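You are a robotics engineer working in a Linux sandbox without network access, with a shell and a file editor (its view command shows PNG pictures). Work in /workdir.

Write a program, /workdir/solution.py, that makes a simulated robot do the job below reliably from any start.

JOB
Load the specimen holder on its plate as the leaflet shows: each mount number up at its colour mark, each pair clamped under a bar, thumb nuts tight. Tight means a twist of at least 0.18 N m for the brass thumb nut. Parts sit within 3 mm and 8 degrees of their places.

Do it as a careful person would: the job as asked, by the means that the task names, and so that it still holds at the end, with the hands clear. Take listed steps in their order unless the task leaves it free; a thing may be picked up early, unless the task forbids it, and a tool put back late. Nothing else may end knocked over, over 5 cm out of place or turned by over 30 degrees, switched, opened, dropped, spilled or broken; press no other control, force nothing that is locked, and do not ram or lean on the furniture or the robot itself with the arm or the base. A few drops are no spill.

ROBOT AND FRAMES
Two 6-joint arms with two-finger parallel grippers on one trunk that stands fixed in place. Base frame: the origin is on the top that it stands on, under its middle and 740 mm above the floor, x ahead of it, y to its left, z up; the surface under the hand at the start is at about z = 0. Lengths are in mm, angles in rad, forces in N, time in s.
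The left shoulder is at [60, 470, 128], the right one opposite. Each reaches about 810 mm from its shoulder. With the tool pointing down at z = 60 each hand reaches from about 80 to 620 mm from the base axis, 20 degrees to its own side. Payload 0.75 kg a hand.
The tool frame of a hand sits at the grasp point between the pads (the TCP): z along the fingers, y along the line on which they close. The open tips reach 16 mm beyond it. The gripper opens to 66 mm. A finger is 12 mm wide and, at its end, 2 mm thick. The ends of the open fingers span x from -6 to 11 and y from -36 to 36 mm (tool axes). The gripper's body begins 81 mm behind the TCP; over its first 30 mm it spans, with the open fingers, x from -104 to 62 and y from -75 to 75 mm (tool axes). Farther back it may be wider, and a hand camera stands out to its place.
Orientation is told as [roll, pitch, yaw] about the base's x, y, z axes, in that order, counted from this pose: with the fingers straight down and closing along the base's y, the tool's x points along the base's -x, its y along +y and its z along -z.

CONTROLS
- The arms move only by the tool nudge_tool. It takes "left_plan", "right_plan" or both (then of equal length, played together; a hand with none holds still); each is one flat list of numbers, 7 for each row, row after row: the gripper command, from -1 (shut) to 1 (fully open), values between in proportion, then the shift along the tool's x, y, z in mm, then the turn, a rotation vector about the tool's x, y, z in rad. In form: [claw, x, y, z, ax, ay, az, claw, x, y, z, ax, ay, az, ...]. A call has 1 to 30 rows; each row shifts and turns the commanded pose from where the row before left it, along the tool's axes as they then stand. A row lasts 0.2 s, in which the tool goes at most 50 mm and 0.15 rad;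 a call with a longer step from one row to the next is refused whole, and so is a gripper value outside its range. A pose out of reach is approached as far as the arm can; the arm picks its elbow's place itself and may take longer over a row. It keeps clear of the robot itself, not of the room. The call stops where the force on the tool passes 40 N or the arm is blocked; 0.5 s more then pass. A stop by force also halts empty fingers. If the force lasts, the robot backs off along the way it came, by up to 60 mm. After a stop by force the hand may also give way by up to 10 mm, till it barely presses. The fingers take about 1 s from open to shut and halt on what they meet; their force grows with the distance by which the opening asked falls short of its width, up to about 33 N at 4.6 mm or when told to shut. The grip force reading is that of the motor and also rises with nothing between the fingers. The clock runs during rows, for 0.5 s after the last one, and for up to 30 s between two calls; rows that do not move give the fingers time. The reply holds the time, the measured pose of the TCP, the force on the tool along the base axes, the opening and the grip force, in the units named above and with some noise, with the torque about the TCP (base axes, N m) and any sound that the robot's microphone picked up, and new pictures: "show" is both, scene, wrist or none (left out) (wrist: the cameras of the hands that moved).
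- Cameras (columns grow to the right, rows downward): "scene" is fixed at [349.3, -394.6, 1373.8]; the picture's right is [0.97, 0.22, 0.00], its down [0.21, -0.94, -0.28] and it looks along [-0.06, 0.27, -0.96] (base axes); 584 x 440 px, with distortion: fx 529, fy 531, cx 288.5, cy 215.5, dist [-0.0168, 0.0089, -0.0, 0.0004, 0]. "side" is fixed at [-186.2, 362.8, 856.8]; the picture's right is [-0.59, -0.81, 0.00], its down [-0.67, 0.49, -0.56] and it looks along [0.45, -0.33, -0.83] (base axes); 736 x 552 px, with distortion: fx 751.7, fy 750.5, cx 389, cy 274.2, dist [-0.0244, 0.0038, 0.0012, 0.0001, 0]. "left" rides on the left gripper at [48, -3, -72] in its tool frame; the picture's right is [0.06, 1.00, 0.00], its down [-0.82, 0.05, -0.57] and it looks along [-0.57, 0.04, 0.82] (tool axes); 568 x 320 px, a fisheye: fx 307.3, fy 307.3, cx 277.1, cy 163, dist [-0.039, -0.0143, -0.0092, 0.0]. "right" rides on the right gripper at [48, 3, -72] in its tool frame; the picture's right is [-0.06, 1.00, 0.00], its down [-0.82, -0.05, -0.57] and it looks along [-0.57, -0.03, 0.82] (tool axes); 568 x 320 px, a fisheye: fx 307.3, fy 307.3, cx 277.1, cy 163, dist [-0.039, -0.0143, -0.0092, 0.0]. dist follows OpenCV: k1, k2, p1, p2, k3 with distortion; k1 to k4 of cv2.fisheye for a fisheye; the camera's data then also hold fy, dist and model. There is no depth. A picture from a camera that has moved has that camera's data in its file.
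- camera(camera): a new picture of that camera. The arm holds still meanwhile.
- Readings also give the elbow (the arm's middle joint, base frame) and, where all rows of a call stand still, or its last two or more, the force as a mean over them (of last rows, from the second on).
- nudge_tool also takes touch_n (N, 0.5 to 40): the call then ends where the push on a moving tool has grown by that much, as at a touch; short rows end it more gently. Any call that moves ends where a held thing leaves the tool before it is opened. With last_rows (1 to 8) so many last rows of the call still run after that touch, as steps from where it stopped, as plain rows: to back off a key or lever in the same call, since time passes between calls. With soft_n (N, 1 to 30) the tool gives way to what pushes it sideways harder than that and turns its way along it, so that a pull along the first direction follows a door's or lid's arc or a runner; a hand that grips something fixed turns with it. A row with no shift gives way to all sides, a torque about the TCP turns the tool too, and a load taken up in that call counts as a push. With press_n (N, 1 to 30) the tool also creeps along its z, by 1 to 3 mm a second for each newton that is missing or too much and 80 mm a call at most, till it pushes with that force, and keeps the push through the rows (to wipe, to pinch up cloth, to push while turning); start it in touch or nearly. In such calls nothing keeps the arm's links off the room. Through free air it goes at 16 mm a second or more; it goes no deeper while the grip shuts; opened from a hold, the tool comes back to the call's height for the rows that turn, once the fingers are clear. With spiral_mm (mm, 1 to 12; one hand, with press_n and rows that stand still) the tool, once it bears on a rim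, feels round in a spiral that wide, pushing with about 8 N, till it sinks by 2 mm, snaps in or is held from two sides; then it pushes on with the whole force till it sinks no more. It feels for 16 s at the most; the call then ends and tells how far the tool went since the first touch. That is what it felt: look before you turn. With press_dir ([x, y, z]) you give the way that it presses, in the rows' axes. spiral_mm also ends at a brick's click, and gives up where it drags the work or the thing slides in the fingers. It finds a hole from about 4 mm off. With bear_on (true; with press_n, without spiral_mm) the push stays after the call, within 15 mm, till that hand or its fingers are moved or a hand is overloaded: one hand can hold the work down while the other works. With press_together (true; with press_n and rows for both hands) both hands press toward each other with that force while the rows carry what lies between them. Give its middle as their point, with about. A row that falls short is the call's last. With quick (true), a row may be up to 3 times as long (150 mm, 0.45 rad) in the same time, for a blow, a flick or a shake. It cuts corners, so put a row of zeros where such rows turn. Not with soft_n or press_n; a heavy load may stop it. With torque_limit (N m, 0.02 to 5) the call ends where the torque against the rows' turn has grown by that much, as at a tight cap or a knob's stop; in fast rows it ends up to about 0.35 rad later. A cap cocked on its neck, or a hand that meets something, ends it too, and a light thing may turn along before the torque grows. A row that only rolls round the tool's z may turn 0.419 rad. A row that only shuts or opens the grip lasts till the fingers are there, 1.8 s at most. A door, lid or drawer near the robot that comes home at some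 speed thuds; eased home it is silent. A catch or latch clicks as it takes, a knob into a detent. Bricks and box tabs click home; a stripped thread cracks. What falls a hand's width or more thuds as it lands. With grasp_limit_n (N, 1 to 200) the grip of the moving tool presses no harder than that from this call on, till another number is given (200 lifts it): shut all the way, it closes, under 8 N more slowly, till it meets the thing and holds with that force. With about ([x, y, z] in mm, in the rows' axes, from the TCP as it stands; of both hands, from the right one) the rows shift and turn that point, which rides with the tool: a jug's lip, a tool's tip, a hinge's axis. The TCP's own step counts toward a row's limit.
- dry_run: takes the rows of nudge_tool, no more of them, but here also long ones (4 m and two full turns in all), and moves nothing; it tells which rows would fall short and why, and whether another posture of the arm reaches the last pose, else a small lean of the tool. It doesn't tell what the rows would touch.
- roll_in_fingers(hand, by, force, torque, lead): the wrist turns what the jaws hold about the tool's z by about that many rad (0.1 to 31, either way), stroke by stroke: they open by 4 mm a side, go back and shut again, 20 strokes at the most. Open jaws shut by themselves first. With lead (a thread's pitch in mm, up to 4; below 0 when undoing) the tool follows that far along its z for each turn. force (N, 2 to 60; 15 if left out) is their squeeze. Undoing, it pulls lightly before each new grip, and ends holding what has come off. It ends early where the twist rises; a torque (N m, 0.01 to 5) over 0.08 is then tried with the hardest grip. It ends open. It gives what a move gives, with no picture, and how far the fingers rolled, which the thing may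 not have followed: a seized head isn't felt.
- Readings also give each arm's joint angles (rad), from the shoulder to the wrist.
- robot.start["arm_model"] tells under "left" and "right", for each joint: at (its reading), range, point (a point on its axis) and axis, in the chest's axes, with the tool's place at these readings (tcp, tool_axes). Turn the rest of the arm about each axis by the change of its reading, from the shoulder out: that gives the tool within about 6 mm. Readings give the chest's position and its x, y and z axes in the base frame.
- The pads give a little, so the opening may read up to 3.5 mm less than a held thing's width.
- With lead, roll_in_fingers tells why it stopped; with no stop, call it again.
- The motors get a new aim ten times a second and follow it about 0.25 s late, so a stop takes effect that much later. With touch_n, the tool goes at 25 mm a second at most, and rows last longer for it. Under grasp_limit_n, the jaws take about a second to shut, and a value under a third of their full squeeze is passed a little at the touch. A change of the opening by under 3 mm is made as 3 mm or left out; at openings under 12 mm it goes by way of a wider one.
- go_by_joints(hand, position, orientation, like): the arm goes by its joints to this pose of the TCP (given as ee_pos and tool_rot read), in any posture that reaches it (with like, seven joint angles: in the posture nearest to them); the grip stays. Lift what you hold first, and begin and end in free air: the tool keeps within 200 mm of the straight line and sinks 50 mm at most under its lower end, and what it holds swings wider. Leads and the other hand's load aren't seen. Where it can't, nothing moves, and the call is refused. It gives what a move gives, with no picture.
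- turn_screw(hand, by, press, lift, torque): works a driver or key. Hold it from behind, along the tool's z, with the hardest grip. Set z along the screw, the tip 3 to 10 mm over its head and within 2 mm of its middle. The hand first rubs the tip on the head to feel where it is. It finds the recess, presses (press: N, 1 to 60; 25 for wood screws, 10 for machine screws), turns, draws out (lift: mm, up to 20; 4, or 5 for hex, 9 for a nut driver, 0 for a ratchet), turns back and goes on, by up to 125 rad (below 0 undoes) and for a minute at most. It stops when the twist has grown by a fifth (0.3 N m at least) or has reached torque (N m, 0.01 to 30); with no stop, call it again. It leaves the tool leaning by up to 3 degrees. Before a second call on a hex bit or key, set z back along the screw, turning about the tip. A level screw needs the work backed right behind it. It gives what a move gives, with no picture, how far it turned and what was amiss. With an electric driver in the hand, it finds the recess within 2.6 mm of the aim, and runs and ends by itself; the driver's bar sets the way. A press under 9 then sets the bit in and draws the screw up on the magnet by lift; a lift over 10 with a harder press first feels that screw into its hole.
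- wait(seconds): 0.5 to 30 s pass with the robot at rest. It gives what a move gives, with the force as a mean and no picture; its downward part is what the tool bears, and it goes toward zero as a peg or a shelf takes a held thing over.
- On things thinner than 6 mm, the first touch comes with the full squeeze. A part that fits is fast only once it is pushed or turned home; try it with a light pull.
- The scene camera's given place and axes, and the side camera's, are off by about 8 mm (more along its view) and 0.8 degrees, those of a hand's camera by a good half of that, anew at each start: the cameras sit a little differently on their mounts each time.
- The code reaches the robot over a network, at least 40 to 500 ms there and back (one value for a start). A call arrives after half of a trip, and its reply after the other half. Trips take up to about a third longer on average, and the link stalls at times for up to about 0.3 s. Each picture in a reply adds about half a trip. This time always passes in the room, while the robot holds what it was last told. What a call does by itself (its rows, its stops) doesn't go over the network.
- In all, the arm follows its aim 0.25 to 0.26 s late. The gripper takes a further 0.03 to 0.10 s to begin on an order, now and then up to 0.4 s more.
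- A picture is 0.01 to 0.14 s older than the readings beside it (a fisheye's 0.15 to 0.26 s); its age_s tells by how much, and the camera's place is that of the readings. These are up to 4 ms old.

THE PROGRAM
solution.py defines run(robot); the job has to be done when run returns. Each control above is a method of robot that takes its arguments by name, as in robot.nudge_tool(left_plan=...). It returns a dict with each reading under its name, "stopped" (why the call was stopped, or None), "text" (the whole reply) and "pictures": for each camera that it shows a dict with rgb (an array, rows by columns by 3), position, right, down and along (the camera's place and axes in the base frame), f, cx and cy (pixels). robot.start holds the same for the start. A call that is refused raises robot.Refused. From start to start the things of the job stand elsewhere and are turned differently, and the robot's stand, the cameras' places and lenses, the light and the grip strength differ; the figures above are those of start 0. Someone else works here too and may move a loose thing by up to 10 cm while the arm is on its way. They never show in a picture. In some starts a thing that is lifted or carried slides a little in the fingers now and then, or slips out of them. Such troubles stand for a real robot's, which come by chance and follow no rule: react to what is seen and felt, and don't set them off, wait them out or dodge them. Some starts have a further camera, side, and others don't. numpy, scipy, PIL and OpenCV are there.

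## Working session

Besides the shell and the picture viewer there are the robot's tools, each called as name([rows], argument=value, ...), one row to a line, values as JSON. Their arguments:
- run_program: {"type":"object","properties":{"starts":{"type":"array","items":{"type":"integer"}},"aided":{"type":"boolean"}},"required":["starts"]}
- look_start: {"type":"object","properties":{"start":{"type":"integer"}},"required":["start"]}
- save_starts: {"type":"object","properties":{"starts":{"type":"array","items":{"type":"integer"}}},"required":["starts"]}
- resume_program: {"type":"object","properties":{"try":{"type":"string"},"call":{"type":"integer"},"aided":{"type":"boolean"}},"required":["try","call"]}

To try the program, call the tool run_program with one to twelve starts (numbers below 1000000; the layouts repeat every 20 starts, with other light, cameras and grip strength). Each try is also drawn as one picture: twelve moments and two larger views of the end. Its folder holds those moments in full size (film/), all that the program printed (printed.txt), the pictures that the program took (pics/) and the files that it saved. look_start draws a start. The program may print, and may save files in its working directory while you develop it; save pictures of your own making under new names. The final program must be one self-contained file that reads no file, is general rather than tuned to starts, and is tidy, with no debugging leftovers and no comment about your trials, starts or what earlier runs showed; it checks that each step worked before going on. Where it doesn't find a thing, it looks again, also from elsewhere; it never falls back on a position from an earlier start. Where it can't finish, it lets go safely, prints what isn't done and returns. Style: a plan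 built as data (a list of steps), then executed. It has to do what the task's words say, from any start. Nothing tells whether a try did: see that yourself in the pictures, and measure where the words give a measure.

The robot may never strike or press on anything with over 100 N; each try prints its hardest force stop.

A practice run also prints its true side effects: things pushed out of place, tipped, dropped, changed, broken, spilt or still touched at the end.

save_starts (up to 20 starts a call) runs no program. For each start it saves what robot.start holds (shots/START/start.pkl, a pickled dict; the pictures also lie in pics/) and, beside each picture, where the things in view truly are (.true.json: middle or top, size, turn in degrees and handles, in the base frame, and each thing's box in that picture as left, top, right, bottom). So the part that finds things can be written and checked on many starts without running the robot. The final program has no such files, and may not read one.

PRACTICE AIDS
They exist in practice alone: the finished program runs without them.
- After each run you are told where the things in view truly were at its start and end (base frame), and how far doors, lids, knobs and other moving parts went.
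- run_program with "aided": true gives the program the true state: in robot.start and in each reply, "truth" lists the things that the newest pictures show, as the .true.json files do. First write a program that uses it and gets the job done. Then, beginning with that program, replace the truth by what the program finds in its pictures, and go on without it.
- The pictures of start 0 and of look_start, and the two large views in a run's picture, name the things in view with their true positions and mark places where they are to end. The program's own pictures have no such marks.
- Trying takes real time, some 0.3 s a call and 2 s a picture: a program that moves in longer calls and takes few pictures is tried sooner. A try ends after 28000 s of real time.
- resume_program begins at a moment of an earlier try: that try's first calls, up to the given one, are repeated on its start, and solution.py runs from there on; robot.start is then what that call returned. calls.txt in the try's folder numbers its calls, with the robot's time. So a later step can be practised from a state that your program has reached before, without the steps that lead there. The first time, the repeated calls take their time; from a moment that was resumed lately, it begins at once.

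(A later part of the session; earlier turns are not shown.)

```bash
cd /workdir && cat build.sh && wc -l src/*.py devhead.py && cat src/a_geom.py
```

```text
#!/bin/bash
# sol.py: development build with logging; final.py: clean build
cd /workdir; cat src/[a-z]_*.py devhead.py > sol.py; cat src/[a-z]_*.py | grep -v '#dev$' > final.py
python -m py_compile sol.py final.py
case "$1" in dev) cp sol.py solution.py;; final) cp final.py solution.py;; esac
  309 src/a_geom.py
  172 src/b_view.py
  296 src/c_arm.py
  195 src/d_parts.py
  203 src/e_station.py
  363 src/f_job.py
   62 devhead.py
 1600 total
import itertools
from dataclasses import dataclass, field
from functools import cache, cached_property

import cv2
import numpy as np

cv2.setNumThreads(1)


# ---------------------------------------------------------------- poses

X, Y, Z = np.eye(3)
DEG = np.pi / 180


def unit(v):
    return v / (np.linalg.norm(v, axis=-1, keepdims=True) + 1e-12)


def rot(w):
    """Rotation matrix of a rotation vector."""
    return cv2.Rodrigues(np.asarray(w, float))[0]


def rotvec(R):
    """Rotation vector of a rotation matrix."""
    w = np.array([R[2, 1] - R[1, 2], R[0, 2] - R[2, 0], R[1, 0] - R[0, 1]]) / 2
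    sin, cos = np.linalg.norm(w), (np.trace(R) - 1) / 2
    if sin < 1e-4 and cos < 0:
        return cv2.Rodrigues(np.ascontiguousarray(R))[0].ravel()
    return w * (np.arctan2(sin, cos) / sin if sin > 1e-12 else 1.0)


def pose(p=(0, 0, 0), R=np.eye(3)):
    T = np.eye(4)
    T[:3, :3], T[:3, 3] = R, p
    return T


def from_axes(p, axes):
    """Pose from three axes that are given with few digits."""
    u, _, vt = np.linalg.svd(np.array(axes, float).T)
    return pose(p, u @ vt)


def inv(T):
    return pose(-T[:3, :3].T @ T[:3, 3], T[:3, :3].T)


def apply(T, P):
    return np.asarray(P, float) @ T[:3, :3].T + T[:3, 3]


def shifted(T, d):
    return pose(T[:3, 3] + d, T[:3, :3])


def nudged(T, x):
    """T shifted by x[:3] and turned about its own origin by x[3:], in the outer axes."""
    return pose(T[:3, 3] + x[:3], rot(x[3:]) @ T[:3, :3])


def gap(A, B):
    """The x for which nudged(B, x) is A."""
    return np.r_[A[:3, 3] - B[:3, 3], rotvec(A[:3, :3] @ B[:3, :3].T)]


def flat(p, yaw=0.0):
    return pose(p, rot(Z * yaw))


def yaw_of(T):
    return np.arctan2(T[1, 0], T[0, 0])


def tilt_of(T):
    return np.arccos(np.clip(T[2, 2], -1, 1))


def wrap(a, period=2 * np.pi):
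    return (a + period / 2) % period - period / 2


def polar(r, a, z=0.0):
    return np.array([r * np.cos(a), r * np.sin(a), z])


DOWN = np.diag([-1.0, 1.0, -1.0])


def hand_pose(p, yaw=0.0, lean=0.0):
    """Tool pose with the fingers down, leaning by `lean` about the line on which they close."""
    return pose(p, rot(Z * yaw) @ rot(Y * lean) @ DOWN)


def spread(shift, turn, axes=np.eye(3)):
    """Information matrix of a pose from its standard deviations (mm, degrees) along given axes."""
    L = np.zeros((6, 6))
    L[:3, :3] = axes @ np.diag(1 / np.square(np.ones(3) * shift)) @ axes.T
    L[3:, 3:] = axes @ np.diag(1 / np.square(np.ones(3) * turn * DEG)) @ axes.T
    return L


# ---------------------------------------------------------------- shapes

@dataclass
class Solid:
    """An upright box or cylinder in its part's frame, with round holes (x, y, radius)."""
    centre: np.ndarray
    half: np.ndarray
    round: bool
    holes: tuple = ()

    def distance(self, P):
        d = np.abs(P - self.centre)
        if self.round:
            d = np.c_[np.hypot(d[:, 0], d[:, 1]) - self.half[0], d[:, 2] - self.half[2]]
        else:
            d = d - self.half
        return np.linalg.norm(np.maximum(d, 0), axis=1) + np.minimum(d.max(1), 0)

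    def points(self):
        """A grid of points that fills it."""
        P = np.array(list(itertools.product(*(np.linspace(-h, h, int(h / 3.5) + 2) for h in self.half))))
        if self.round:
            P[:, :2] *= np.minimum(1, self.half[0] / (np.hypot(P[:, :1], P[:, 1:2]) + 1e-9))
        return P + self.centre

    def hides(self, P, eye, margin):
        """Which of the points the solid, grown by margin, hides from the eye."""
        o, d, half = P - self.centre, eye - P + 1e-9, self.half + margin
        a, b = (-half - o) / d, (half - o) / d
        t0, t1 = np.maximum(np.minimum(a, b).max(1), 0), np.minimum(np.maximum(a, b).min(1), 1)
        if self.round:
            dd, od = (d[:, :2] ** 2).sum(1), (o[:, :2] * d[:, :2]).sum(1)
            root = np.sqrt(np.maximum(od ** 2 - dd * ((o[:, :2] ** 2).sum(1) - half[0] ** 2), 0))
            t0, t1 = np.maximum(t0, (-od - root) / dd), np.minimum(t1, (-od + root) / dd)
        hidden = t1 > t0
        for x, y, r in self.holes:
            ends = [np.hypot(*(P[:, :2] + t[:, None] * d[:, :2] - (x, y)).T) for t in (t0, t1)]
            hidden &= np.maximum(*ends) > r - margin
        return hidden


def cylinder(r, z0, z1, at=(0, 0), holes=()):
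    return Solid(np.array([at[0], at[1], (z0 + z1) / 2]), np.array([r, r, (z1 - z0) / 2]), True, holes)


def box(hx, hy, z0, z1, at=(0, 0), holes=()):
    return Solid(np.array([at[0], at[1], (z0 + z1) / 2]), np.array([hx, hy, (z1 - z0) / 2]), False, holes)


def ring(r, z, at=(0, 0), n=32):
    """Edge samples are rows of a point and its tangent."""
    a = (np.arange(n) + 0.5) * 2 * np.pi / n
    return np.c_[at[0] + r * np.cos(a), at[1] + r * np.sin(a), z + 0 * a, -np.sin(a), np.cos(a), 0 * a]


def line(a, b, step):
    a, b = np.array(a, float), np.array(b, float)
    n = max(2, round(np.linalg.norm(b - a) / step))
    t = (np.arange(n)[:, None] + 1) / (n + 1)
    return np.c_[a + t * (b - a), np.tile(unit(b - a), (n, 1))]


CORNERS = np.array([(-1, -1), (1, -1), (1, 1), (-1, 1)])


def frame(hx, hy, z, step, at=(0, 0)):
    c = np.c_[CORNERS * (hx, hy) + at, np.full(4, z)]
    return np.vstack([line(c[i - 1], c[i], step) for i in range(4)])


def moved(T, edges):
    return np.c_[apply(T, edges[:, :3]), edges[:, 3:] @ T[:3, :3].T]


@dataclass
class Shape:
    solids: list
    edges: np.ndarray = field(default_factory=lambda: np.zeros((0, 6)))
    outlined: list = field(default_factory=list)

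    @cached_property
    def points(self):
        return np.vstack([s.points() for s in self.solids])

    @cached_property
    def radius(self):
        return max(np.linalg.norm(s.centre) + np.hypot(s.half[0], s.half[2] if s.round else np.hypot(*s.half[1:]))
                   for s in self.solids)

    def edges_from(self, eye):
        """The edges that the eye sees, with the outlines of the round sides."""
        E = [self.edges]
        for s in self.outlined:
            dx, dy = (eye - s.centre)[:2]
            if np.hypot(dx, dy) > 1.5 * s.half[0]:
                for side in (-1, 1):
                    p = s.centre + polar(s.half[0], np.arctan2(dy, dx) + side * np.arccos(s.half[0] / np.hypot(dx, dy)))
                    E.append(line(p - Z * s.half[2], p + Z * s.half[2], 3))
        E = np.vstack(E)
        return E[~self.hides(E[:, :3], eye, -0.3)]

    def hides(self, P, eye, margin):
        return np.any([s.hides(P, eye, margin) for s in self.solids], axis=0)

    def distance(self, P):
        return np.min([s.distance(P) for s in self.solids], axis=0)


# The work's frame has its origin on the bench under the middle of the loading plate, x away from the robot.
BOARD_TOP, RACK_TOP, PLATE_TOP, PIN_TOP = 12.0, 20.0, 24.0, 40.0
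BOARD_MIDDLE, BOARD_HALF, PLATE_HALF = (-10.0, 0.0), (130.0, 400.0), 80.0
PINS = [polar(58, a * DEG) for a in (0, 120)]

# Heights on the disc count from its underside.
DISC_RADIUS, LEDGE, DISC_TOP, KNOB_TOP, STUD_TOP = 69.0, 3.0, 12.0, 34.0, 42.0
MARKS = {'red': 180 * DEG, 'green': 300 * DEG, 'black': 60 * DEG}
POCKETS = {c: [polar(45, a + s * 30 * DEG) for s in (-1, 1)] for c, a in MARKS.items()}
STUDS = {c: polar(39, a) for c, a in MARKS.items()}


def board_shape():
    pins = [cylinder(4, PLATE_TOP, PIN_TOP - 3, p) for p in PINS]
    solids = [box(*BOARD_HALF, 0, BOARD_TOP, BOARD_MIDDLE), box(PLATE_HALF, PLATE_HALF, BOARD_TOP, PLATE_TOP)]
    rim = frame(*np.subtract(BOARD_HALF, 0.4), BOARD_TOP, 7, BOARD_MIDDLE)
    by_leaflet = (rim[:, 0] > 0) & (np.abs(rim[:, 1]) < 220)  # too like the leaflet's own edge
    edges = [rim[~by_leaflet], frame(PLATE_HALF - 0.45, PLATE_HALF - 0.45, PLATE_TOP, 4)]
    return Shape(solids + pins, np.vstack(edges), pins)


def racks_shape():
    """The low wooden blocks on the board: the disc's rails, the bars' racks and the plate's brackets."""
    rails = [box(60, 4, BOARD_TOP, RACK_TOP, (0, y)) for y in (167, 223)]
    racks = [box(14, 4, BOARD_TOP, RACK_TOP, (x, y)) for x in (-55, 0, 55) for y in (315, 355)]
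    return Shape(rails + racks + [box(13.5, 13.5, BOARD_TOP, RACK_TOP - 2, 73.5 * c) for c in CORNERS])


def disc_shape():
    pockets = [p for pair in POCKETS.values() for p in pair]
    holes = tuple((p[0], p[1], 16.0) for p in pockets)
    knob = cylinder(12, DISC_TOP, KNOB_TOP)
    studs = [cylinder(3, DISC_TOP, STUD_TOP - 1, p) for p in STUDS.values()]
    edges = [ring(DISC_RADIUS + 0.2, DISC_TOP, n=120), ring(12, KNOB_TOP)]
    edges += [ring(16.7, DISC_TOP, p, 20) for p in pockets] + [ring(12, LEDGE, p, 20) for p in pockets]
    edges += [ring(5.2, DISC_TOP, p, 8) for p in PINS]
    edges += [moved(flat(polar(60, a), a), frame(6, 11, DISC_TOP, 2.5)) for a in MARKS.values()]
    return Shape([cylinder(DISC_RADIUS, 0, DISC_TOP, holes=holes), knob] + studs, np.vstack(edges), [knob] + studs)


def mount_shape():
    body = cylinder(15, -11, 11)
    return Shape([body], np.vstack([ring(14.75, 11), ring(14.9, -11)]), [body])


def nut_shape():
    head, collar = cylinder(12.9, -3.5, 7.5), cylinder(7.7, -7.5, -3.5)
    rings = [ring(12.65, 7.35), ring(12.8, -3.5), ring(3.55, 7.5, n=16), ring(7.7, -7.5, n=16), ring(3.5, -7.5, n=12)]
    return Shape([head, collar], np.vstack(rings), [head, collar])


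def bar_shape():
    posts = [line((*c, -5), (*c, 5), 3) for c in CORNERS * (33, 8)]
    faces = [e for z in (-5, 5) for e in (frame(33, 7.8, z, 3), ring(4.55, z, n=14))]
    return Shape([box(33, 8, -5, 5)], np.vstack(faces + posts))


@dataclass(eq=False)
class Thing:
    kind: str
    shape: Shape
    T: np.ndarray
    colour: str = ''
    score: float = 0.0

    @property
    def p(self):
        return self.T[:3, 3]

    @property
    def points(self):
        return apply(self.T, self.shape.points)

    def at(self, T):
        return Thing(self.kind, self.shape, T, self.colour)

    def distance(self, P):
        return self.shape.distance(apply(inv(self.T), P))

    def top_under(self, P):
        """The height of an upright thing's top under or over each point; 0 beside it."""
        Q, top = apply(inv(self.T), P), np.zeros(len(P))
        for s in self.shape.solids:
            Q[:, 2] = s.centre[2]
            top = np.maximum(top, (s.distance(Q) <= 0) * (self.p[2] + s.centre[2] + s.half[2]))
        return top

    def hides(self, P, eye, margin):
        back = inv(self.T)
        return self.shape.hides(apply(back, P), apply(back, eye), margin)

    def edges_from(self, eye):
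        return moved(self.T, self.shape.edges_from(apply(inv(self.T), eye)))


SHAPES = {'disc': disc_shape(), 'mount': mount_shape(), 'nut': nut_shape(), 'bar': bar_shape()}
BOARD, RACKS = Thing('board', board_shape(), np.eye(4)), Thing('racks', racks_shape(), np.eye(4))
```

```bash
cd /workdir && cat src/b_view.py
```

```text
# ---------------------------------------------------------------- pictures

class View:
    """A picture, its lens and the pose T of its camera."""

    def __init__(self, picture, T):
        self.rgb, self.T = picture['rgb'], T
        self.f = np.array([picture['f'], picture.get('fy', picture['f'])])
        self.c = np.array([picture['cx'], picture['cy']])
        self.k = np.array(picture.get('dist', np.zeros(5)))
        self.fisheye = picture.get('model') == 'fisheye'
        self.light = cv2.GaussianBlur((self.rgb.astype(np.float32) / 255) ** 2.2, (0, 0), 0.7)
        self.clear = np.zeros(self.rgb.shape[:2], np.uint8)
        self.clear[4:-4, 4:-4] = 1
        if self.fisheye:
            self.clear &= cv2.circle(np.zeros_like(self.clear), self.c.astype(int), int(self.f[0]), 1, -1)

    @property
    def eye(self):
        return self.T[:3, 3]

    def pixels(self, P):
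        x, y, z = np.moveaxis((P - self.eye) @ self.T[:3, :3], -1, 0)
        k = self.k
        if self.fisheye:
            r = np.hypot(x, y) + 1e-9
            t = np.minimum(np.arctan2(r, z), 1.25)
            s = t * np.polyval([k[3], k[2], k[1], k[0], 1], t * t) / r
            u = x * s, y * s
        else:
            x, y = (np.clip(a / np.maximum(z, 1), -1.5, 1.5) for a in (x, y))
            r2 = x * x + y * y
            s = np.polyval([k[4], k[1], k[0], 1], r2)
            u = (x * s + 2 * k[2] * x * y + k[3] * (r2 + 2 * x * x),
                 y * s + 2 * k[3] * x * y + k[2] * (r2 + 2 * y * y))
        return np.stack(u, -1) * self.f + self.c

    def ray(self, pixel):
        u = (np.asarray(pixel, float) - self.c) / self.f
        r = t = np.linalg.norm(u) + 1e-9
        for _ in range(8):
            t = min(1.25, r / np.polyval(np.r_[self.k[3::-1] if self.fisheye else self.k[1::-1], 1], t * t))
        return self.T[:3, :3] @ unit(np.r_[u / r * (np.tan(t) if self.fisheye else t), 1])

    def onto(self, pixel, z):
        d = self.ray(pixel)
        return self.eye + d * (z - self.eye[2]) / min(d[2], -0.05)

    def cover(self, outline):
        """Marks what lies behind a polygon in space as hidden."""
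        P = np.vstack([np.linspace(a, b, 20) for a, b in zip(outline, np.roll(outline, -1, 0))])
        polygon = [np.round(self.pixels(P)).astype(np.int32)]
        cv2.fillPoly(self.clear, polygon, 0)
        cv2.polylines(self.clear, polygon, True, 0, 5)

    def shows(self, P):
        u = np.clip(np.round(self.pixels(P)).astype(int), 0, np.array(self.clear.shape[::-1]) - 1)
        return self.clear[u[..., 1], u[..., 0]] > 0

    def sample(self, pixels):
        return cv2.remap(self.light, pixels.astype(np.float32), None, cv2.INTER_LINEAR,
                         borderMode=cv2.BORDER_REPLICATE)

    def across(self, E):
        """Pixels of edge samples and the directions across them."""
        u = self.pixels(E[:, :3])
        t = unit(self.pixels(E[:, :3] + 0.05 * E[:, 3:]) - u)
        return u, np.c_[-t[:, 1], t[:, 0]]

    def offsets(self, E, reach):
        """For each edge sample: pixels across it per mm, how far off the picture's edge is, and if there is one."""
        u, n = self.across(E)
        s = np.arange(-reach - 1, reach + 1.01, 0.5)
        profile = self.sample(u[:, None] + s[:, None] * n[:, None])
        gain = 116 * (profile.mean(1, keepdims=True) + 0.01) ** -0.545
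        slope = np.linalg.norm((profile[:, 2:] - profile[:, :-2]) * gain, axis=2)
        before, here, after, s = slope[:, :-2], slope[:, 1:-1], slope[:, 2:], s[2:-2]
        merit = here * (here >= np.maximum(before, after)) * np.exp(-0.5 * (s / (0.8 * reach)) ** 2)
        best = np.arange(len(E)), merit.argmax(1)
        bend = before[best] - 2 * here[best] + after[best] - 1e-9
        d = s[best[1]] + 0.5 * np.clip(0.5 * (before[best] - after[best]) / bend, -1, 1)
        g = np.stack([((self.pixels(E[:, :3] + 0.05 * e) - u) * n).sum(1) / 0.05 for e in np.eye(3)], 1)
        return g, d, (merit[best] > 0) & (here[best] > 5)

    @cached_property
    def edge_maps(self):
        """How much each pixel looks like an edge, for eight directions, with a blank border."""
        image = 16 * np.sqrt(cv2.GaussianBlur(self.rgb.astype(np.float32), (0, 0), 0.7) + 10)
        gx, gy = cv2.Sobel(image, cv2.CV_32F, 1, 0) / 8, cv2.Sobel(image, cv2.CV_32F, 0, 1) / 8
        xx, xy, yy = (gx * gx).sum(2), (gx * gy).sum(2), (gy * gy).sum(2)
        turns = [(float(np.cos(k * np.pi / 8)), float(np.sin(k * np.pi / 8))) for k in range(8)]
        slopes = [np.sqrt(np.maximum(xx * c * c + 2 * xy * c * s + yy * s * s, 0)) for c, s in turns]
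        maps = []
        for k in range(8):
            m = cv2.dilate(np.clip((slopes[k] - 1.5 * slopes[k - 4]) / 12, 0, 1), np.ones((3, 3)))
            maps.append(np.pad((cv2.GaussianBlur(m, (0, 0), 1.5) - 0.2) * self.clear, BORDER))
        return np.array(maps)

    def slide(self, E, span):
        """The best shift of the edges in the picture, up to span pixels, after its score."""
        u, n = self.across(E)
        k = np.round(np.arctan2(n[:, 1], n[:, 0]) / (np.pi / 8)).astype(int) % 8
        windows = np.lib.stride_tricks.sliding_window_view(self.edge_maps, (2 * span + 1,) * 2, axis=(1, 2))
        u = np.round(u).astype(int) + BORDER - span
        inside = np.all((u >= 0) & (u < windows.shape[2:0:-1]), axis=1)
        scores = windows[k[inside], u[inside, 1], u[inside, 0]].sum(0)
        row, column = np.unravel_index(scores.argmax(), scores.shape)
        return scores[row, column], np.array([column, row]) - span


BORDER = 90


@dataclass
class Match:
    """How well a model's edges lie on the picture's."""
    hits: int = 0
    share: float = 0.0  # of the samples in view
    quality: float = 0.0  # the same, but near misses count in part and the worst direction counts extra
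    information: np.ndarray = None


def fit(view, E, mover, expected, trust, reaches):
    """Adjusts the pose of mover (the view itself, or what the edges E belong to) till E lies on the picture's edges."""
    if len(E) < 8:
        return Match()
    start = mover.T
    for reach in reaches:
        now = E if mover is view else moved(mover.T @ inv(start), E)
        g, d, found = view.offsets(now, reach)
        J = np.c_[g, np.cross(now[:, :3] - mover.T[:3, 3], g)] * (-1 if mover is view else 1)
        x = np.zeros(6)
        for _ in range(4):
            w = found / (1 + ((d - J @ x) / (0.25 * reach)) ** 2)
            H = J.T @ (J * w[:, None])
            x = np.linalg.solve(H + trust, J.T @ (w * d) + trust @ gap(expected, mover.T))
        mover.T = nudged(mover.T, x)
    misses = np.abs(d - J @ x) / np.maximum(1, 0.6 * np.linalg.norm(g, axis=1))
    hits, close = found & (misses < 1), found / (1 + misses ** 4)
    facing = (view.across(now)[1] @ np.array([polar(1, a)[:2] for a in np.arange(8) * np.pi / 8]).T) ** 8
    worst = np.min((close @ facing + 1) / (facing.sum(0) + 2))
    return Match(int(hits.sum()), hits.mean(), 0.7 * close.mean() + 0.3 * worst, H)


def edges_in(view, things, others=(), shown=True):
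    """The edges of things that neither they nor the others hide from the view."""
    parts = []
    for thing in things:
        E = thing.edges_from(view.eye)
        E = E[view.shows(E[:, :3])] if shown else E
        for other in {*things, *others} - {thing}:
            E = E[~other.hides(E[:, :3], view.eye, -0.3)]
        parts.append(E)
    return np.vstack(parts)


def search_camera(view, things, steps, span):
    """Takes the best of the given changes of the camera's pose, each with the best change of its aim."""
    start, E, tried = view.T, edges_in(view, things, shown=False), []
    for step in steps:
        view.T = step(start)
        score, (du, dv) = view.slide(E, span)
        tried.append((score, view.T @ pose(R=rot([dv / view.f[1], -du / view.f[0], 0]))))
    view.T = max(tried, key=lambda t: t[0])[1]


def locate_camera(view, things, others, trust, reaches=(6, 5, 4)):
    expected = view.T
    fit(view, edges_in(view, things, others), view, expected, trust, reaches)
    return fit(view, edges_in(view, things, others), view, expected, trust, (3, 2, 2))
```

```bash
cd /workdir && cat src/c_arm.py
```

```text
# ---------------------------------------------------------------- arms

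class Trouble(Exception):
    """Something did not go as meant."""


OPEN, TIP = 66.0, 15.0
GRAIN = np.repeat([0.1, 0.01 * DEG], 3)  # the smallest steps that a row holds


def on_finger(side, opening, points):
    """Tool coordinates of points whose y counts outward from a finger's pad."""
    return (np.array(points, float) + Y * opening / 2) * (1, side, 1)


def finger_edges(opening):
    ends = [(8.35, 2, 15), (13.6, 14.2, -12), (8.35, 0.1, 15), (-1.7, 0, 15), (-1.7, 0, 15), (-15.9, 3.95, -25)]
    pairs = np.vstack([on_finger(side, opening, ends) for side in (-1, 1)]).reshape(-1, 2, 3)
    return np.vstack([line(a, b, 1.5) for a, b in pairs])


def finger_outline(side, opening):
    """What a finger and its knuckle hide from the hand's camera."""
    return on_finger(side, opening, [(8.35, 0, 15), (8.35, 2, 15), (14.5, 16.2, -16.5), (25, 9, -41), (25, 90, -41),
                                     (-30, 90, -75), (-34, 6, -75), (-1.7, 0, 15)])


@cache
def hand_points(opening):
    """Points on the outside of the fingers, the knuckles, the camera and the gripper's body."""
    finger = [(x, y, TIP + 1 - s) for s in (0, 4, 8, 12, 17, 23, 30, 40)
              for x in np.linspace(-3 - 0.36 * s, 9 + 0.2 * s, 3) for y in (0, 2.5 + 0.45 * s)]
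    knuckle = list(itertools.product((-20, 2, 25), (10, 26, 42), (-32, -55)))
    camera = list(itertools.product((30, 70), (-22, 22), (-60,)))
    body = list(itertools.product(np.linspace(-104, 62, 7), np.linspace(-75, 75, 5), (-81, -130)))
    return np.vstack([on_finger(side, opening, finger + knuckle) for side in (-1, 1)] + [camera, body])


def given_pose(picture):
    return from_axes(picture['position'], [picture['right'], picture['down'], picture['along']])


def lever(point, pivot):
    """How a pose at point changes when it is shifted and turned about the pivot."""
    J = np.eye(6)
    J[:3, 3:] = np.cross(np.eye(3), point - pivot).T
    return J


class Linkage:
    """An arm's six joints in the base frame."""

    def __init__(self, start, side):
        model = start['arm_model'][side]
        live = [i for i, axis in enumerate(model['axis']) if np.any(axis)]
        chest = np.array(start[side + '_ee_pos']) - model['tcp']
        self.at, self.range = np.array(model['at'])[live], np.array(model['range'])[live]
        self.points, self.axes = np.array(model['point'])[live] + chest, unit(np.array(model['axis'])[live])
        self.tool = from_axes(chest + model['tcp'], model['tool_axes'])
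        self.roll_sense = np.sign(self.axes[5] @ self.tool[:3, 2])
        self.length = np.linalg.norm(np.diff(self.points[[1, 2, 4]], axis=0), axis=1).sum()

    def forward(self, q):
        """The tool's pose, its Jacobian and the joints' places."""
        T, points, axes = np.eye(4), [], []
        for point, axis, turn in zip(self.points, self.axes, q - self.at):
            points.append(apply(T, point))
            axes.append(T[:3, :3] @ axis)
            R = rot(axis * turn)
            T = T @ pose(point - R @ point, R)
        T, points = T @ self.tool, np.array(points)
        return T, np.c_[np.cross(axes, T[:3, 3] - points), axes].T, points

    def inverse(self, T, q):
        """The joint angles for a tool pose, found from q on, or None."""
        weight = np.array([1, 1, 1, 200, 200, 200])
        for _ in range(30):
            here, J, _ = self.forward(q)
            miss, J = gap(T, here) * weight, J * weight[:, None]
            if np.abs(miss).max() < 0.01:
                return q
            step = np.linalg.solve(J.T @ J + np.eye(6), J.T @ miss)
            q = q + step * min(1, 0.5 / (np.abs(step).max() + 1e-9))
        return None


class Arm:
    """An arm that is moved by true poses in the work's frame and learns its own errors from its camera."""

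    def __init__(self, robot, side):
        self.robot, self.side, self.links = robot, side, Linkage(robot.start, side)
        self.q = self.links.at.copy()
        self.aim = self.q.copy()
        self.opening, self.reply = robot.start[side + '_finger_gap'], robot.start
        self.grip = OPEN
        self.offsets, self.base = np.zeros(6), np.eye(4)
        self.mount = self.given_mount = inv(self.links.tool) @ given_pose(robot.start['pictures'][side])
        self.rough_base, self.sightings, self.finger_sightings = self.base, [], []

    # -- where things are

    def tool_at(self, q):
        return self.base @ self.links.forward(q + self.offsets)[0]

    @property
    def tool(self):
        return self.tool_at(self.q)

    def stretch(self, T):
        """The share of the arm's length that a tool pose takes."""
        links = self.links
        wrist = apply(inv(self.base) @ T @ inv(links.tool), links.points[4])
        return np.linalg.norm(wrist - links.points[1]) / links.length

    def joints_for(self, T, stretch=0.98):
        """Joint readings that put the tool at T with room to spare, or None."""
        links = self.links
        q = links.inverse(inv(self.base) @ T, links.at) if self.stretch(T) < stretch else None
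        if q is None:
            return None
        q = wrap(q - self.offsets)
        return q if np.all((q > links.range[:, 0] + 0.06) & (q < links.range[:, 1] - 0.06)) else None

    # -- calibration

    def picture(self):
        """A new view from the hand's camera, placed by the joints' readings."""
        picture = self.robot.camera(camera=self.side)['pictures'][self.side]
        self.q = self.links.inverse(given_pose(picture) @ inv(self.given_mount), self.q)
        view = View(picture, self.tool @ self.mount)
        for side in (-1, 1):
            view.cover(apply(self.tool, finger_outline(side, self.opening)))
        return view

    def sight_fingers(self):
        """Finds how the camera sits on the hand from the edges of the empty fingers."""
        view = View(self.robot.camera(camera=self.side)['pictures'][self.side], self.mount)
        E = finger_edges(self.opening)
        if not self.finger_sightings:
            tried = []
            for z in range(-24, 25, 4):
                view.T = shifted(self.given_mount, Z * z)
                score, shift = view.slide(E, 45)
                tips = Z * TIP
                moved_tips = view.eye + view.ray(view.pixels(tips) + shift) * np.linalg.norm(tips - view.eye)
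                tried.append((score, shifted(view.T, tips - moved_tips)))
            view.T = max(tried, key=lambda t: t[0])[1]
        match = fit(view, E, view, self.given_mount, spread(6, 0.5), (8, 6, 4, 3, 2, 2))
        if match.share > 0.5:
            self.finger_sightings.append((view.T, softened(match.information, 0.25, 0.3)))
            self.calibrate()
        return match.share > 0.5

    def learn(self, view, match):
        self.sightings.append((self.q, view.T, softened(match.information, 0.4, 0.1)))
        self.calibrate()
        view.T = self.tool @ self.mount

    def calibrate(self):
        """Fits the joints' offsets, the base's place and the camera's mount to all that the camera has seen."""
        blocks = np.split(np.eye(18), 3)
        for _ in range(3):
            terms = [(blocks[0], -self.offsets, np.diag(1 / np.square(np.array([2, 1.5, 1.5, 3, 3, 3]) * DEG))),
                     (blocks[1], gap(self.rough_base, self.base), spread(np.array([20, 20, 5]), np.array([0.5, 0.5, 2]))),
                     (blocks[2], gap(self.given_mount, self.mount), spread(6, 0.5))]
            terms += [(blocks[2], gap(T, self.mount), L) for T, L in self.finger_sightings]
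            for q, T, L in self.sightings:
                tool, J, _ = self.links.forward(q + self.offsets)
                tool = self.base @ tool
                camera = tool @ self.mount
                J = np.c_[lever(camera[:3, 3], tool[:3, 3]) @ np.kron(np.eye(2), self.base[:3, :3]) @ J,
                          lever(camera[:3, 3], self.base[:3, 3]), np.kron(np.eye(2), tool[:3, :3])]
                terms.append((J, gap(T, camera), L))
            x, weights = np.zeros(18), np.ones(len(terms))
            for _ in range(3):
                x = np.linalg.solve(sum(w * J.T @ L @ J for w, (J, r, L) in zip(weights, terms)),
                                    sum(w * J.T @ L @ r for w, (J, r, L) in zip(weights, terms)))
                weights[3:] = [1 / (1 + (r - J @ x) @ L @ (r - J @ x) / 30) for J, r, L in terms[3:]]
            self.offsets = self.offsets + x[:6]
            self.base, self.mount = nudged(self.base, x[6:12]), nudged(self.mount, x[12:])

    # -- moving

    def read(self, reply):
        self.reply, self.opening = reply, reply[self.side + '_finger_gap']
        roll, pitch, yaw = reply[self.side + '_tool_rot']
        T = pose(reply[self.side + '_ee_pos'], rot(Z * yaw) @ rot(Y * pitch) @ rot(X * roll) @ DOWN)
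        angles = np.delete(reply[self.side + '_joint angles'], 2)
        q = self.links.inverse(T, angles)
        self.q = angles if q is None else q

    def send(self, steps):
        """Plays steps: shifts and turns in the tool's axes."""
        for i in range(0, len(steps), 30):
            plan = [float(v) for step in steps[i:i + 30] for v in (2 * self.grip / OPEN - 1, *step)]
            reply = self.robot.nudge_tool(**{self.side + '_plan': plan})
            self.read(reply)
            if reply['stopped'] or 'out of reach' in reply['text']:
                self.aim = self.q.copy()
                raise Trouble(f'the {self.side} arm was stopped ({reply["stopped"] or "out of reach"})')

    def path(self, goals, pace, start=None):
        """Joint readings, one set a row, along straight lines from the start (or from here) through the goals."""
        marks = [self.q if start is None else self.joints_for(start, 0.993)] + [self.joints_for(T, 0.993) for T in goals]
        if any(q is None for q in marks):
            raise Trouble(f'the {self.side} arm does not reach')
        joints = []
        for q, end in zip(marks, marks[1:]):
            begin = self.tool_at(q)
            way = gap(self.tool_at(end), begin)
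            turn = max(np.linalg.norm(way[3:]), abs(end[5] - q[5]) - abs(end[0] - q[0]))
            n = int(1.5 * max(np.linalg.norm(way[:3]) / pace, turn / 0.11)) + 1
            for t in np.arange(1, n + 1) / n:
                t = t * t * (3 - 2 * t)
                between = q + t * (end - q)
                T = inv(self.base) @ pose(begin[:3, 3] + t * way[:3], self.tool_at(between)[:3, :3])
                straight = self.links.inverse(T, between + self.offsets)
                joints.append(between if straight is None else straight - self.offsets)
        return joints

    def play(self, q):
        """How far friction lets each joint rest from its aim; the shoulder's grows with the reach."""
        points = self.links.forward(q)[2]
        return np.array([2.4, 0.03 * np.linalg.norm((points[4] - points[1])[:2]), 6.5, 2.5, 3, 3]) * 1e-3

    def steer(self, aims):
        """Sends the joints' aims through these values, a row each."""
        aimed, steps = self.links.forward(self.aim)[0], []
        for aim in aims:
            goal = self.links.forward(aim)[0]
            way = gap(goal, aimed)
            for left in range(int(max(np.linalg.norm(way[:3]) / 49, np.linalg.norm(way[3:]) / 0.148)) + 1, 0, -1):
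                step = gap(inv(aimed) @ goal, np.eye(4)) / left
                steps.append(np.round(step / GRAIN) * GRAIN)
                aimed = aimed @ nudged(np.eye(4), steps[-1])
        self.aim = aims[-1]
        self.send(steps)

    def drive(self, joints, trust):
        """Sends the joints through these readings, and leads each of them by its play.

        In free air, where the joints come to rest shows where they are aimed; trust weighs that.
        """
        here, lead, aims = self.q, np.zeros(6), []
        for q in joints:
            play = self.play(q)
            here, lead = q, np.clip(lead + 5 * (q - here), -play, play)
            aims.append(here + lead)
        self.steer(aims + aims[-1:])
        self.aim = self.aim + trust * (self.q - here)

    def move(self, *goals, pace=35.0, trust=None):
        far = np.linalg.norm(goals[-1][:3, 3] - self.tool[:3, 3])
        self.drive(self.path(goals, pace), min(0.5 + far / 200, 1) if trust is None else trust)

    def settle(self, goal, within):
        """Corrects the tool's pose a few times, till it is that near the goal."""
        for _ in range(4):
            miss = gap(goal, self.tool)
            if np.linalg.norm(miss[:3] * (1, 1, 0.6)) < within and np.linalg.norm(miss[3:]) < 1.2 * DEG:
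                break
            self.move(goal)

    def wiggle(self, radius):
        """Lets the wrist take the tool round in a spiral of that radius, and back to its middle."""
        turns = [polar(radius / 210 * min(1, k / 6), k * np.pi / 4)[:2] for k in range(1, 16)]
        self.steer([self.aim + np.r_[0, 0, 0, turn, 0] for turn in turns] + [self.aim] * 2)

    @property
    def wrist(self):
        """How far the hand is rolled about its own z."""
        return self.links.roll_sense * self.q[5]

    @property
    def twist(self):
        """The torque that works against a roll to the right."""
        return -self.links.forward(self.q)[0][:3, 2] @ self.reply[self.side + '_torque']

    def roll(self, to, pace=0.41):
        """Rolls the hand about its own z."""
        turn = to - self.links.roll_sense * self.aim[5]
        n = int(abs(turn) / pace) + 1
        self.aim = self.aim + np.r_[np.zeros(5), self.links.roll_sense * turn]
        self.send([np.r_[np.zeros(5), turn / n]] * n)

        self.grip = opening
        self.send([np.zeros(6)] * 2)


def softened(information, shift, turn):
    """The information that is left when a pose is also uncertain by that much (mm, degrees)."""
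    floor = spread(shift, turn)
    return floor - floor @ np.linalg.solve(information + floor, floor)
```

```bash
cd /workdir && cat src/d_parts.py
```

```text
# ---------------------------------------------------------------- finding the parts

# Tests on a colour's logarithms against the board's wood: red over green, blue over green, and brightness.
TINTS = {
    'red': lambda r, b, l: (r > 0.5) & (b > -0.7),
    'green': lambda r, b, l: (r < -0.35) & (b < np.minimum(0.4, -0.3 - r)),
    'black': lambda r, b, l: (abs(r + 0.25) < 0.2) & (b > 0.2) & (b < 0.9) & (l < 0.1) | (l < -2.1) & (abs(r) < 0.45),
    'brass': lambda r, b, l: (b < -0.52) & (r > -0.4) & (r < 0.8) & (l > -3.6) | (l > 0.2) & (b < 0.5),
    'steel': lambda r, b, l: (abs(r + 0.3) < 0.25) & (b > 0.25) & (b < 0.9) & (l > -1.2),
}
STOCK = {('disc', 'steel'): 1, ('bar', 'black'): 3, ('mount', 'red'): 2, ('mount', 'green'): 2,
         ('mount', 'black'): 2, ('nut', 'brass'): 3}
WOOD = np.array([(x, y, BOARD_TOP) for x in range(-112, 116, 8) for y in range(-392, 393, 8)])
LEAFLET = Thing('leaflet', Shape([box(40, 213, -20, 330, (40, 0))]), pose((127, 0, 0), rot(Y * 36 * DEG)))


def in_sight(view, P, things, margin):
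    shown = view.shows(P)
    for thing in things:
        shown[shown] = ~thing.hides(P[shown], view.eye, margin)
    return shown


def wood_colour(view, things):
    """The logarithm of the board's colour in this view, or None if it shows too little of it."""
    P = WOOD[(np.abs(WOOD[:, :2]).max(1) > PLATE_HALF + 12) & (np.linalg.norm(WOOD - view.eye, axis=1) < 350)]
    P = P[in_sight(view, P, [BOARD], -0.3) & in_sight(view, P, things, 3)]
    return np.median(np.log(view.sample(view.pixels(P[None]))[0] + 0.003), axis=0) if len(P) > 30 else None


def shades(view, P):
    """The colours at points, in the terms of TINTS."""
    red, green, blue = np.moveaxis(np.log(view.sample(view.pixels(P)) + 0.003) - view.wood, -1, 0)
    return np.array([red - green, blue - green, (red + green + blue) / 3])


def tinted(view, P, colour):
    """Which of the points (an array of rows of them) show that colour."""
    return TINTS[colour](*shades(view, P))


def inside(view, thing, others):
    """A row of points that show a thing, from just inside its edges."""
    return (thing.p + 0.78 * (edges_in(view, [thing], others)[:, :3] - thing.p))[None]


def has_colour(view, thing, others):
    """Whether a thing shows its colour and, if it is the disc, its marks where they belong."""
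    if thing.kind == 'disc':
        patch = np.array(list(itertools.product((-3, 0, 3), (-7, 0, 7), (DISC_TOP,))))
        shares = []
        for colour in ('red', 'green'):
            P = apply(thing.T @ flat(polar(60, MARKS[colour]), MARKS[colour]), patch)
            P = P[in_sight(view, P, others, 1) & in_sight(view, P, [thing], -0.3)]
            if len(P) > 3:
                shares.append(tinted(view, P[None], colour).mean())
        return bool(shares) and np.mean(shares) > 0.5
    P = inside(view, thing, others)
    return P.size > 0 and tinted(view, P, thing.colour).mean() > 0.45


def stands_out(view, thing, others):
    """Whether a thing's colour ends at its outline."""
    E = edges_in(view, [thing], others)
    rays = E[:, :3] - view.eye
    aside = 4 * unit(np.cross(rays, E[:, 3:]))
    P = view.eye + 1.5 * np.vstack([rays + aside, rays - aside])
    P = P[in_sight(view, P, [thing, *others], 2)]
    if len(P) == 0:
        return True
    own = np.median(shades(view, inside(view, thing, others))[:, 0], axis=1)
    return np.all(np.abs(shades(view, P[None])[:, 0].T - own) < (0.22, 0.35, 0.9), axis=1).mean() < 0.3


def exposure(view, thing, others):
    """The share of a thing's outline that the view shows."""
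    return len(edges_in(view, [thing], others)) / len(thing.edges_from(view.eye))


def align(view, thing, others, trust, expected=None):
    """Moves a thing to where the view shows it and tells how well it fits there."""
    expected = thing.T if expected is None else expected
    fit(view, edges_in(view, [thing], others), thing, expected, trust, (5, 4, 3))
    return fit(view, edges_in(view, [thing], others), thing, expected, trust, (3, 2, 2))


def slid(view, thing, pixels):
    """The thing's pose after a move at its own height by which its picture moves so far."""
    return shifted(thing.T, view.onto(view.pixels(thing.p) + pixels, thing.p[2]) - thing.p)


def top_under(P, supports):
    return np.max([s.top_under(P) for s in supports], axis=0)


def float_height(thing, supports):
    """How far a thing is above what would carry it."""
    P = thing.points
    return np.min(P[:, 2] - top_under(P, supports))


def lies_flat(thing):
    return abs(thing.T[2, 2]) > np.cos(9 * DEG)


def levelled(T):
    """The pose turned the short way till its z is plumb."""
    up = Z * np.sign(T[2, 2])
    return pose(T[:3, 3], rot(unit(np.cross(T[:3, 2], up)) * np.arccos(min(1, abs(T[2, 2])))) @ T[:3, :3])


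LEVELS = 0, BOARD_TOP, RACK_TOP, PLATE_TOP, PLATE_TOP + DISC_TOP
FLAT, TILTED = spread(np.array([6, 6, 0.25]), np.array([0.05, 0.05, 10])), spread(np.array([6, 6, 0.7]), 10)


def rested(view, thing, supports, others):
    """A loose thing fitted to the view so that it rests on something, with the score of that fit."""
    thing = thing.at(thing.T)
    if not lies_flat(thing):
        align(view, thing, others, spread(np.array([6, 6, 3]), 10))
    is_flat = lies_flat(thing)
    thing.T = levelled(thing.T) if is_flat else thing.T
    foot, pixel, fits = thing.p[2] - thing.points[:, 2].min(), view.pixels(thing.p), [thing]
    for level in LEVELS:
        there = thing.at(pose(view.onto(pixel, level + foot), thing.T[:3, :3]))
        if is_flat:
            on_rack = level == RACK_TOP and thing.kind in ('disc', 'bar')
            rests = on_rack or abs(top_under(there.p[None], supports)[0] - level) < 2
        else:
            rests = -3 < float_height(there, supports) < (1 if level == 0 else 6)
        if rests:
            there.score = align(view, there, others, FLAT if is_flat else TILTED).quality - 0.1 * (not is_flat)
            fits.append(there)
    return max(fits, key=lambda f: f.score)


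def is_real(view, thing, others, leniency=0.0):
    """Whether a fitted thing is more than a chance likeness."""
    return (thing.score + leniency > (0.66 if thing.colour == 'black' else 0.54)
            and has_colour(view, thing, others) and stands_out(view, thing, others)
            and min(other.distance(thing.points).min() for other in [LEAFLET, *others]) > -3)


def postures(kind):
    """The ways in which a part may lie, roughly: the usual ones, then the others."""
    def turned(step, tilts, axis=Y, period=360):
        return [rot(Z * a * DEG) @ rot(axis * t * DEG) for t in tilts for a in range(0, period, step)]
    return {'disc': [turned(6, [0])],
            'bar': [turned(10, [0], period=180), turned(10, [90], X, 180) + turned(15, [22])],
            'mount': [[np.eye(3)], turned(30, [30, 60, 90])],
            'nut': [[np.eye(3)], turned(30, [30, 60, 90, 120, 150]) + [rot(Y * np.pi)]]}[kind]


def recognise(view, kind, colour, pixel, supports, others):
    """The part of that sort which the view shows near the pixel, or None."""
    found = []
    for rank, turns in enumerate(postures(kind)):
        tried = []
        for R in turns:
            thing = Thing(kind, SHAPES[kind], pose(view.onto(pixel, 25), R), colour)
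            height = RACK_TOP if kind == 'disc' else 25 - float_height(thing, supports)
            thing.T = pose(view.onto(pixel, height), R)
            span = int(4 + 0.55 * thing.shape.radius * view.f[0] / np.linalg.norm(thing.p - view.eye))
            E = edges_in(view, [thing])
            if len(E) > 25:
                score, shift = view.slide(E, min(span, 44))
                tried.append((score / len(E) ** 0.5, thing.at(slid(view, thing, shift))))
        for _, thing in sorted(tried, key=lambda t: -t[0])[:3 + 5 * rank]:
            thing = rested(view, thing, supports, others)
            if exposure(view, thing, others) > (0.7 if lies_flat(thing) else 0.85) and is_real(view, thing, others):
                found.append(thing)
        if any(thing.score > 0.75 for thing in found):
            break
    return max(found, key=lambda thing: thing.score, default=None)


def blobs(view, kind, colour, hiding):
    """Pixels at the middles of patches of that colour and about the size of that part, on the board and round it."""
    size = {'disc': 100, 'bar': 22}.get(kind, 26)
    x, y = np.meshgrid(np.arange(-260, 230, 2.0), np.arange(-250, 251, 2.0) + np.clip(view.eye[1], -280, 280))
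    P = np.dstack([x, y, np.full_like(x, 22)])
    near = np.hypot(x - view.eye[0], y - view.eye[1]) < 1.2 * (view.eye[2] - 22)
    near[near] = view.shows(P[near])
    near &= tinted(view, P, colour)
    near[near] = in_sight(view, P[near], hiding, 2)
    density, around = (cv2.GaussianBlur(near.astype(np.float32), (0, 0), size / k) for k in (7, 3))
    density -= 0.6 * around
    peaks = (density > 0.25) & (density >= cv2.dilate(density, np.ones((int(size / 2) | 1,) * 2)))
    spots = []
    for p in P[peaks][np.argsort(-density[peaks])]:
        if all(np.linalg.norm(p - other) > size / 2 for other in spots):
            spots.append(p)
    return [view.pixels(p) for p in spots[:10]]
```

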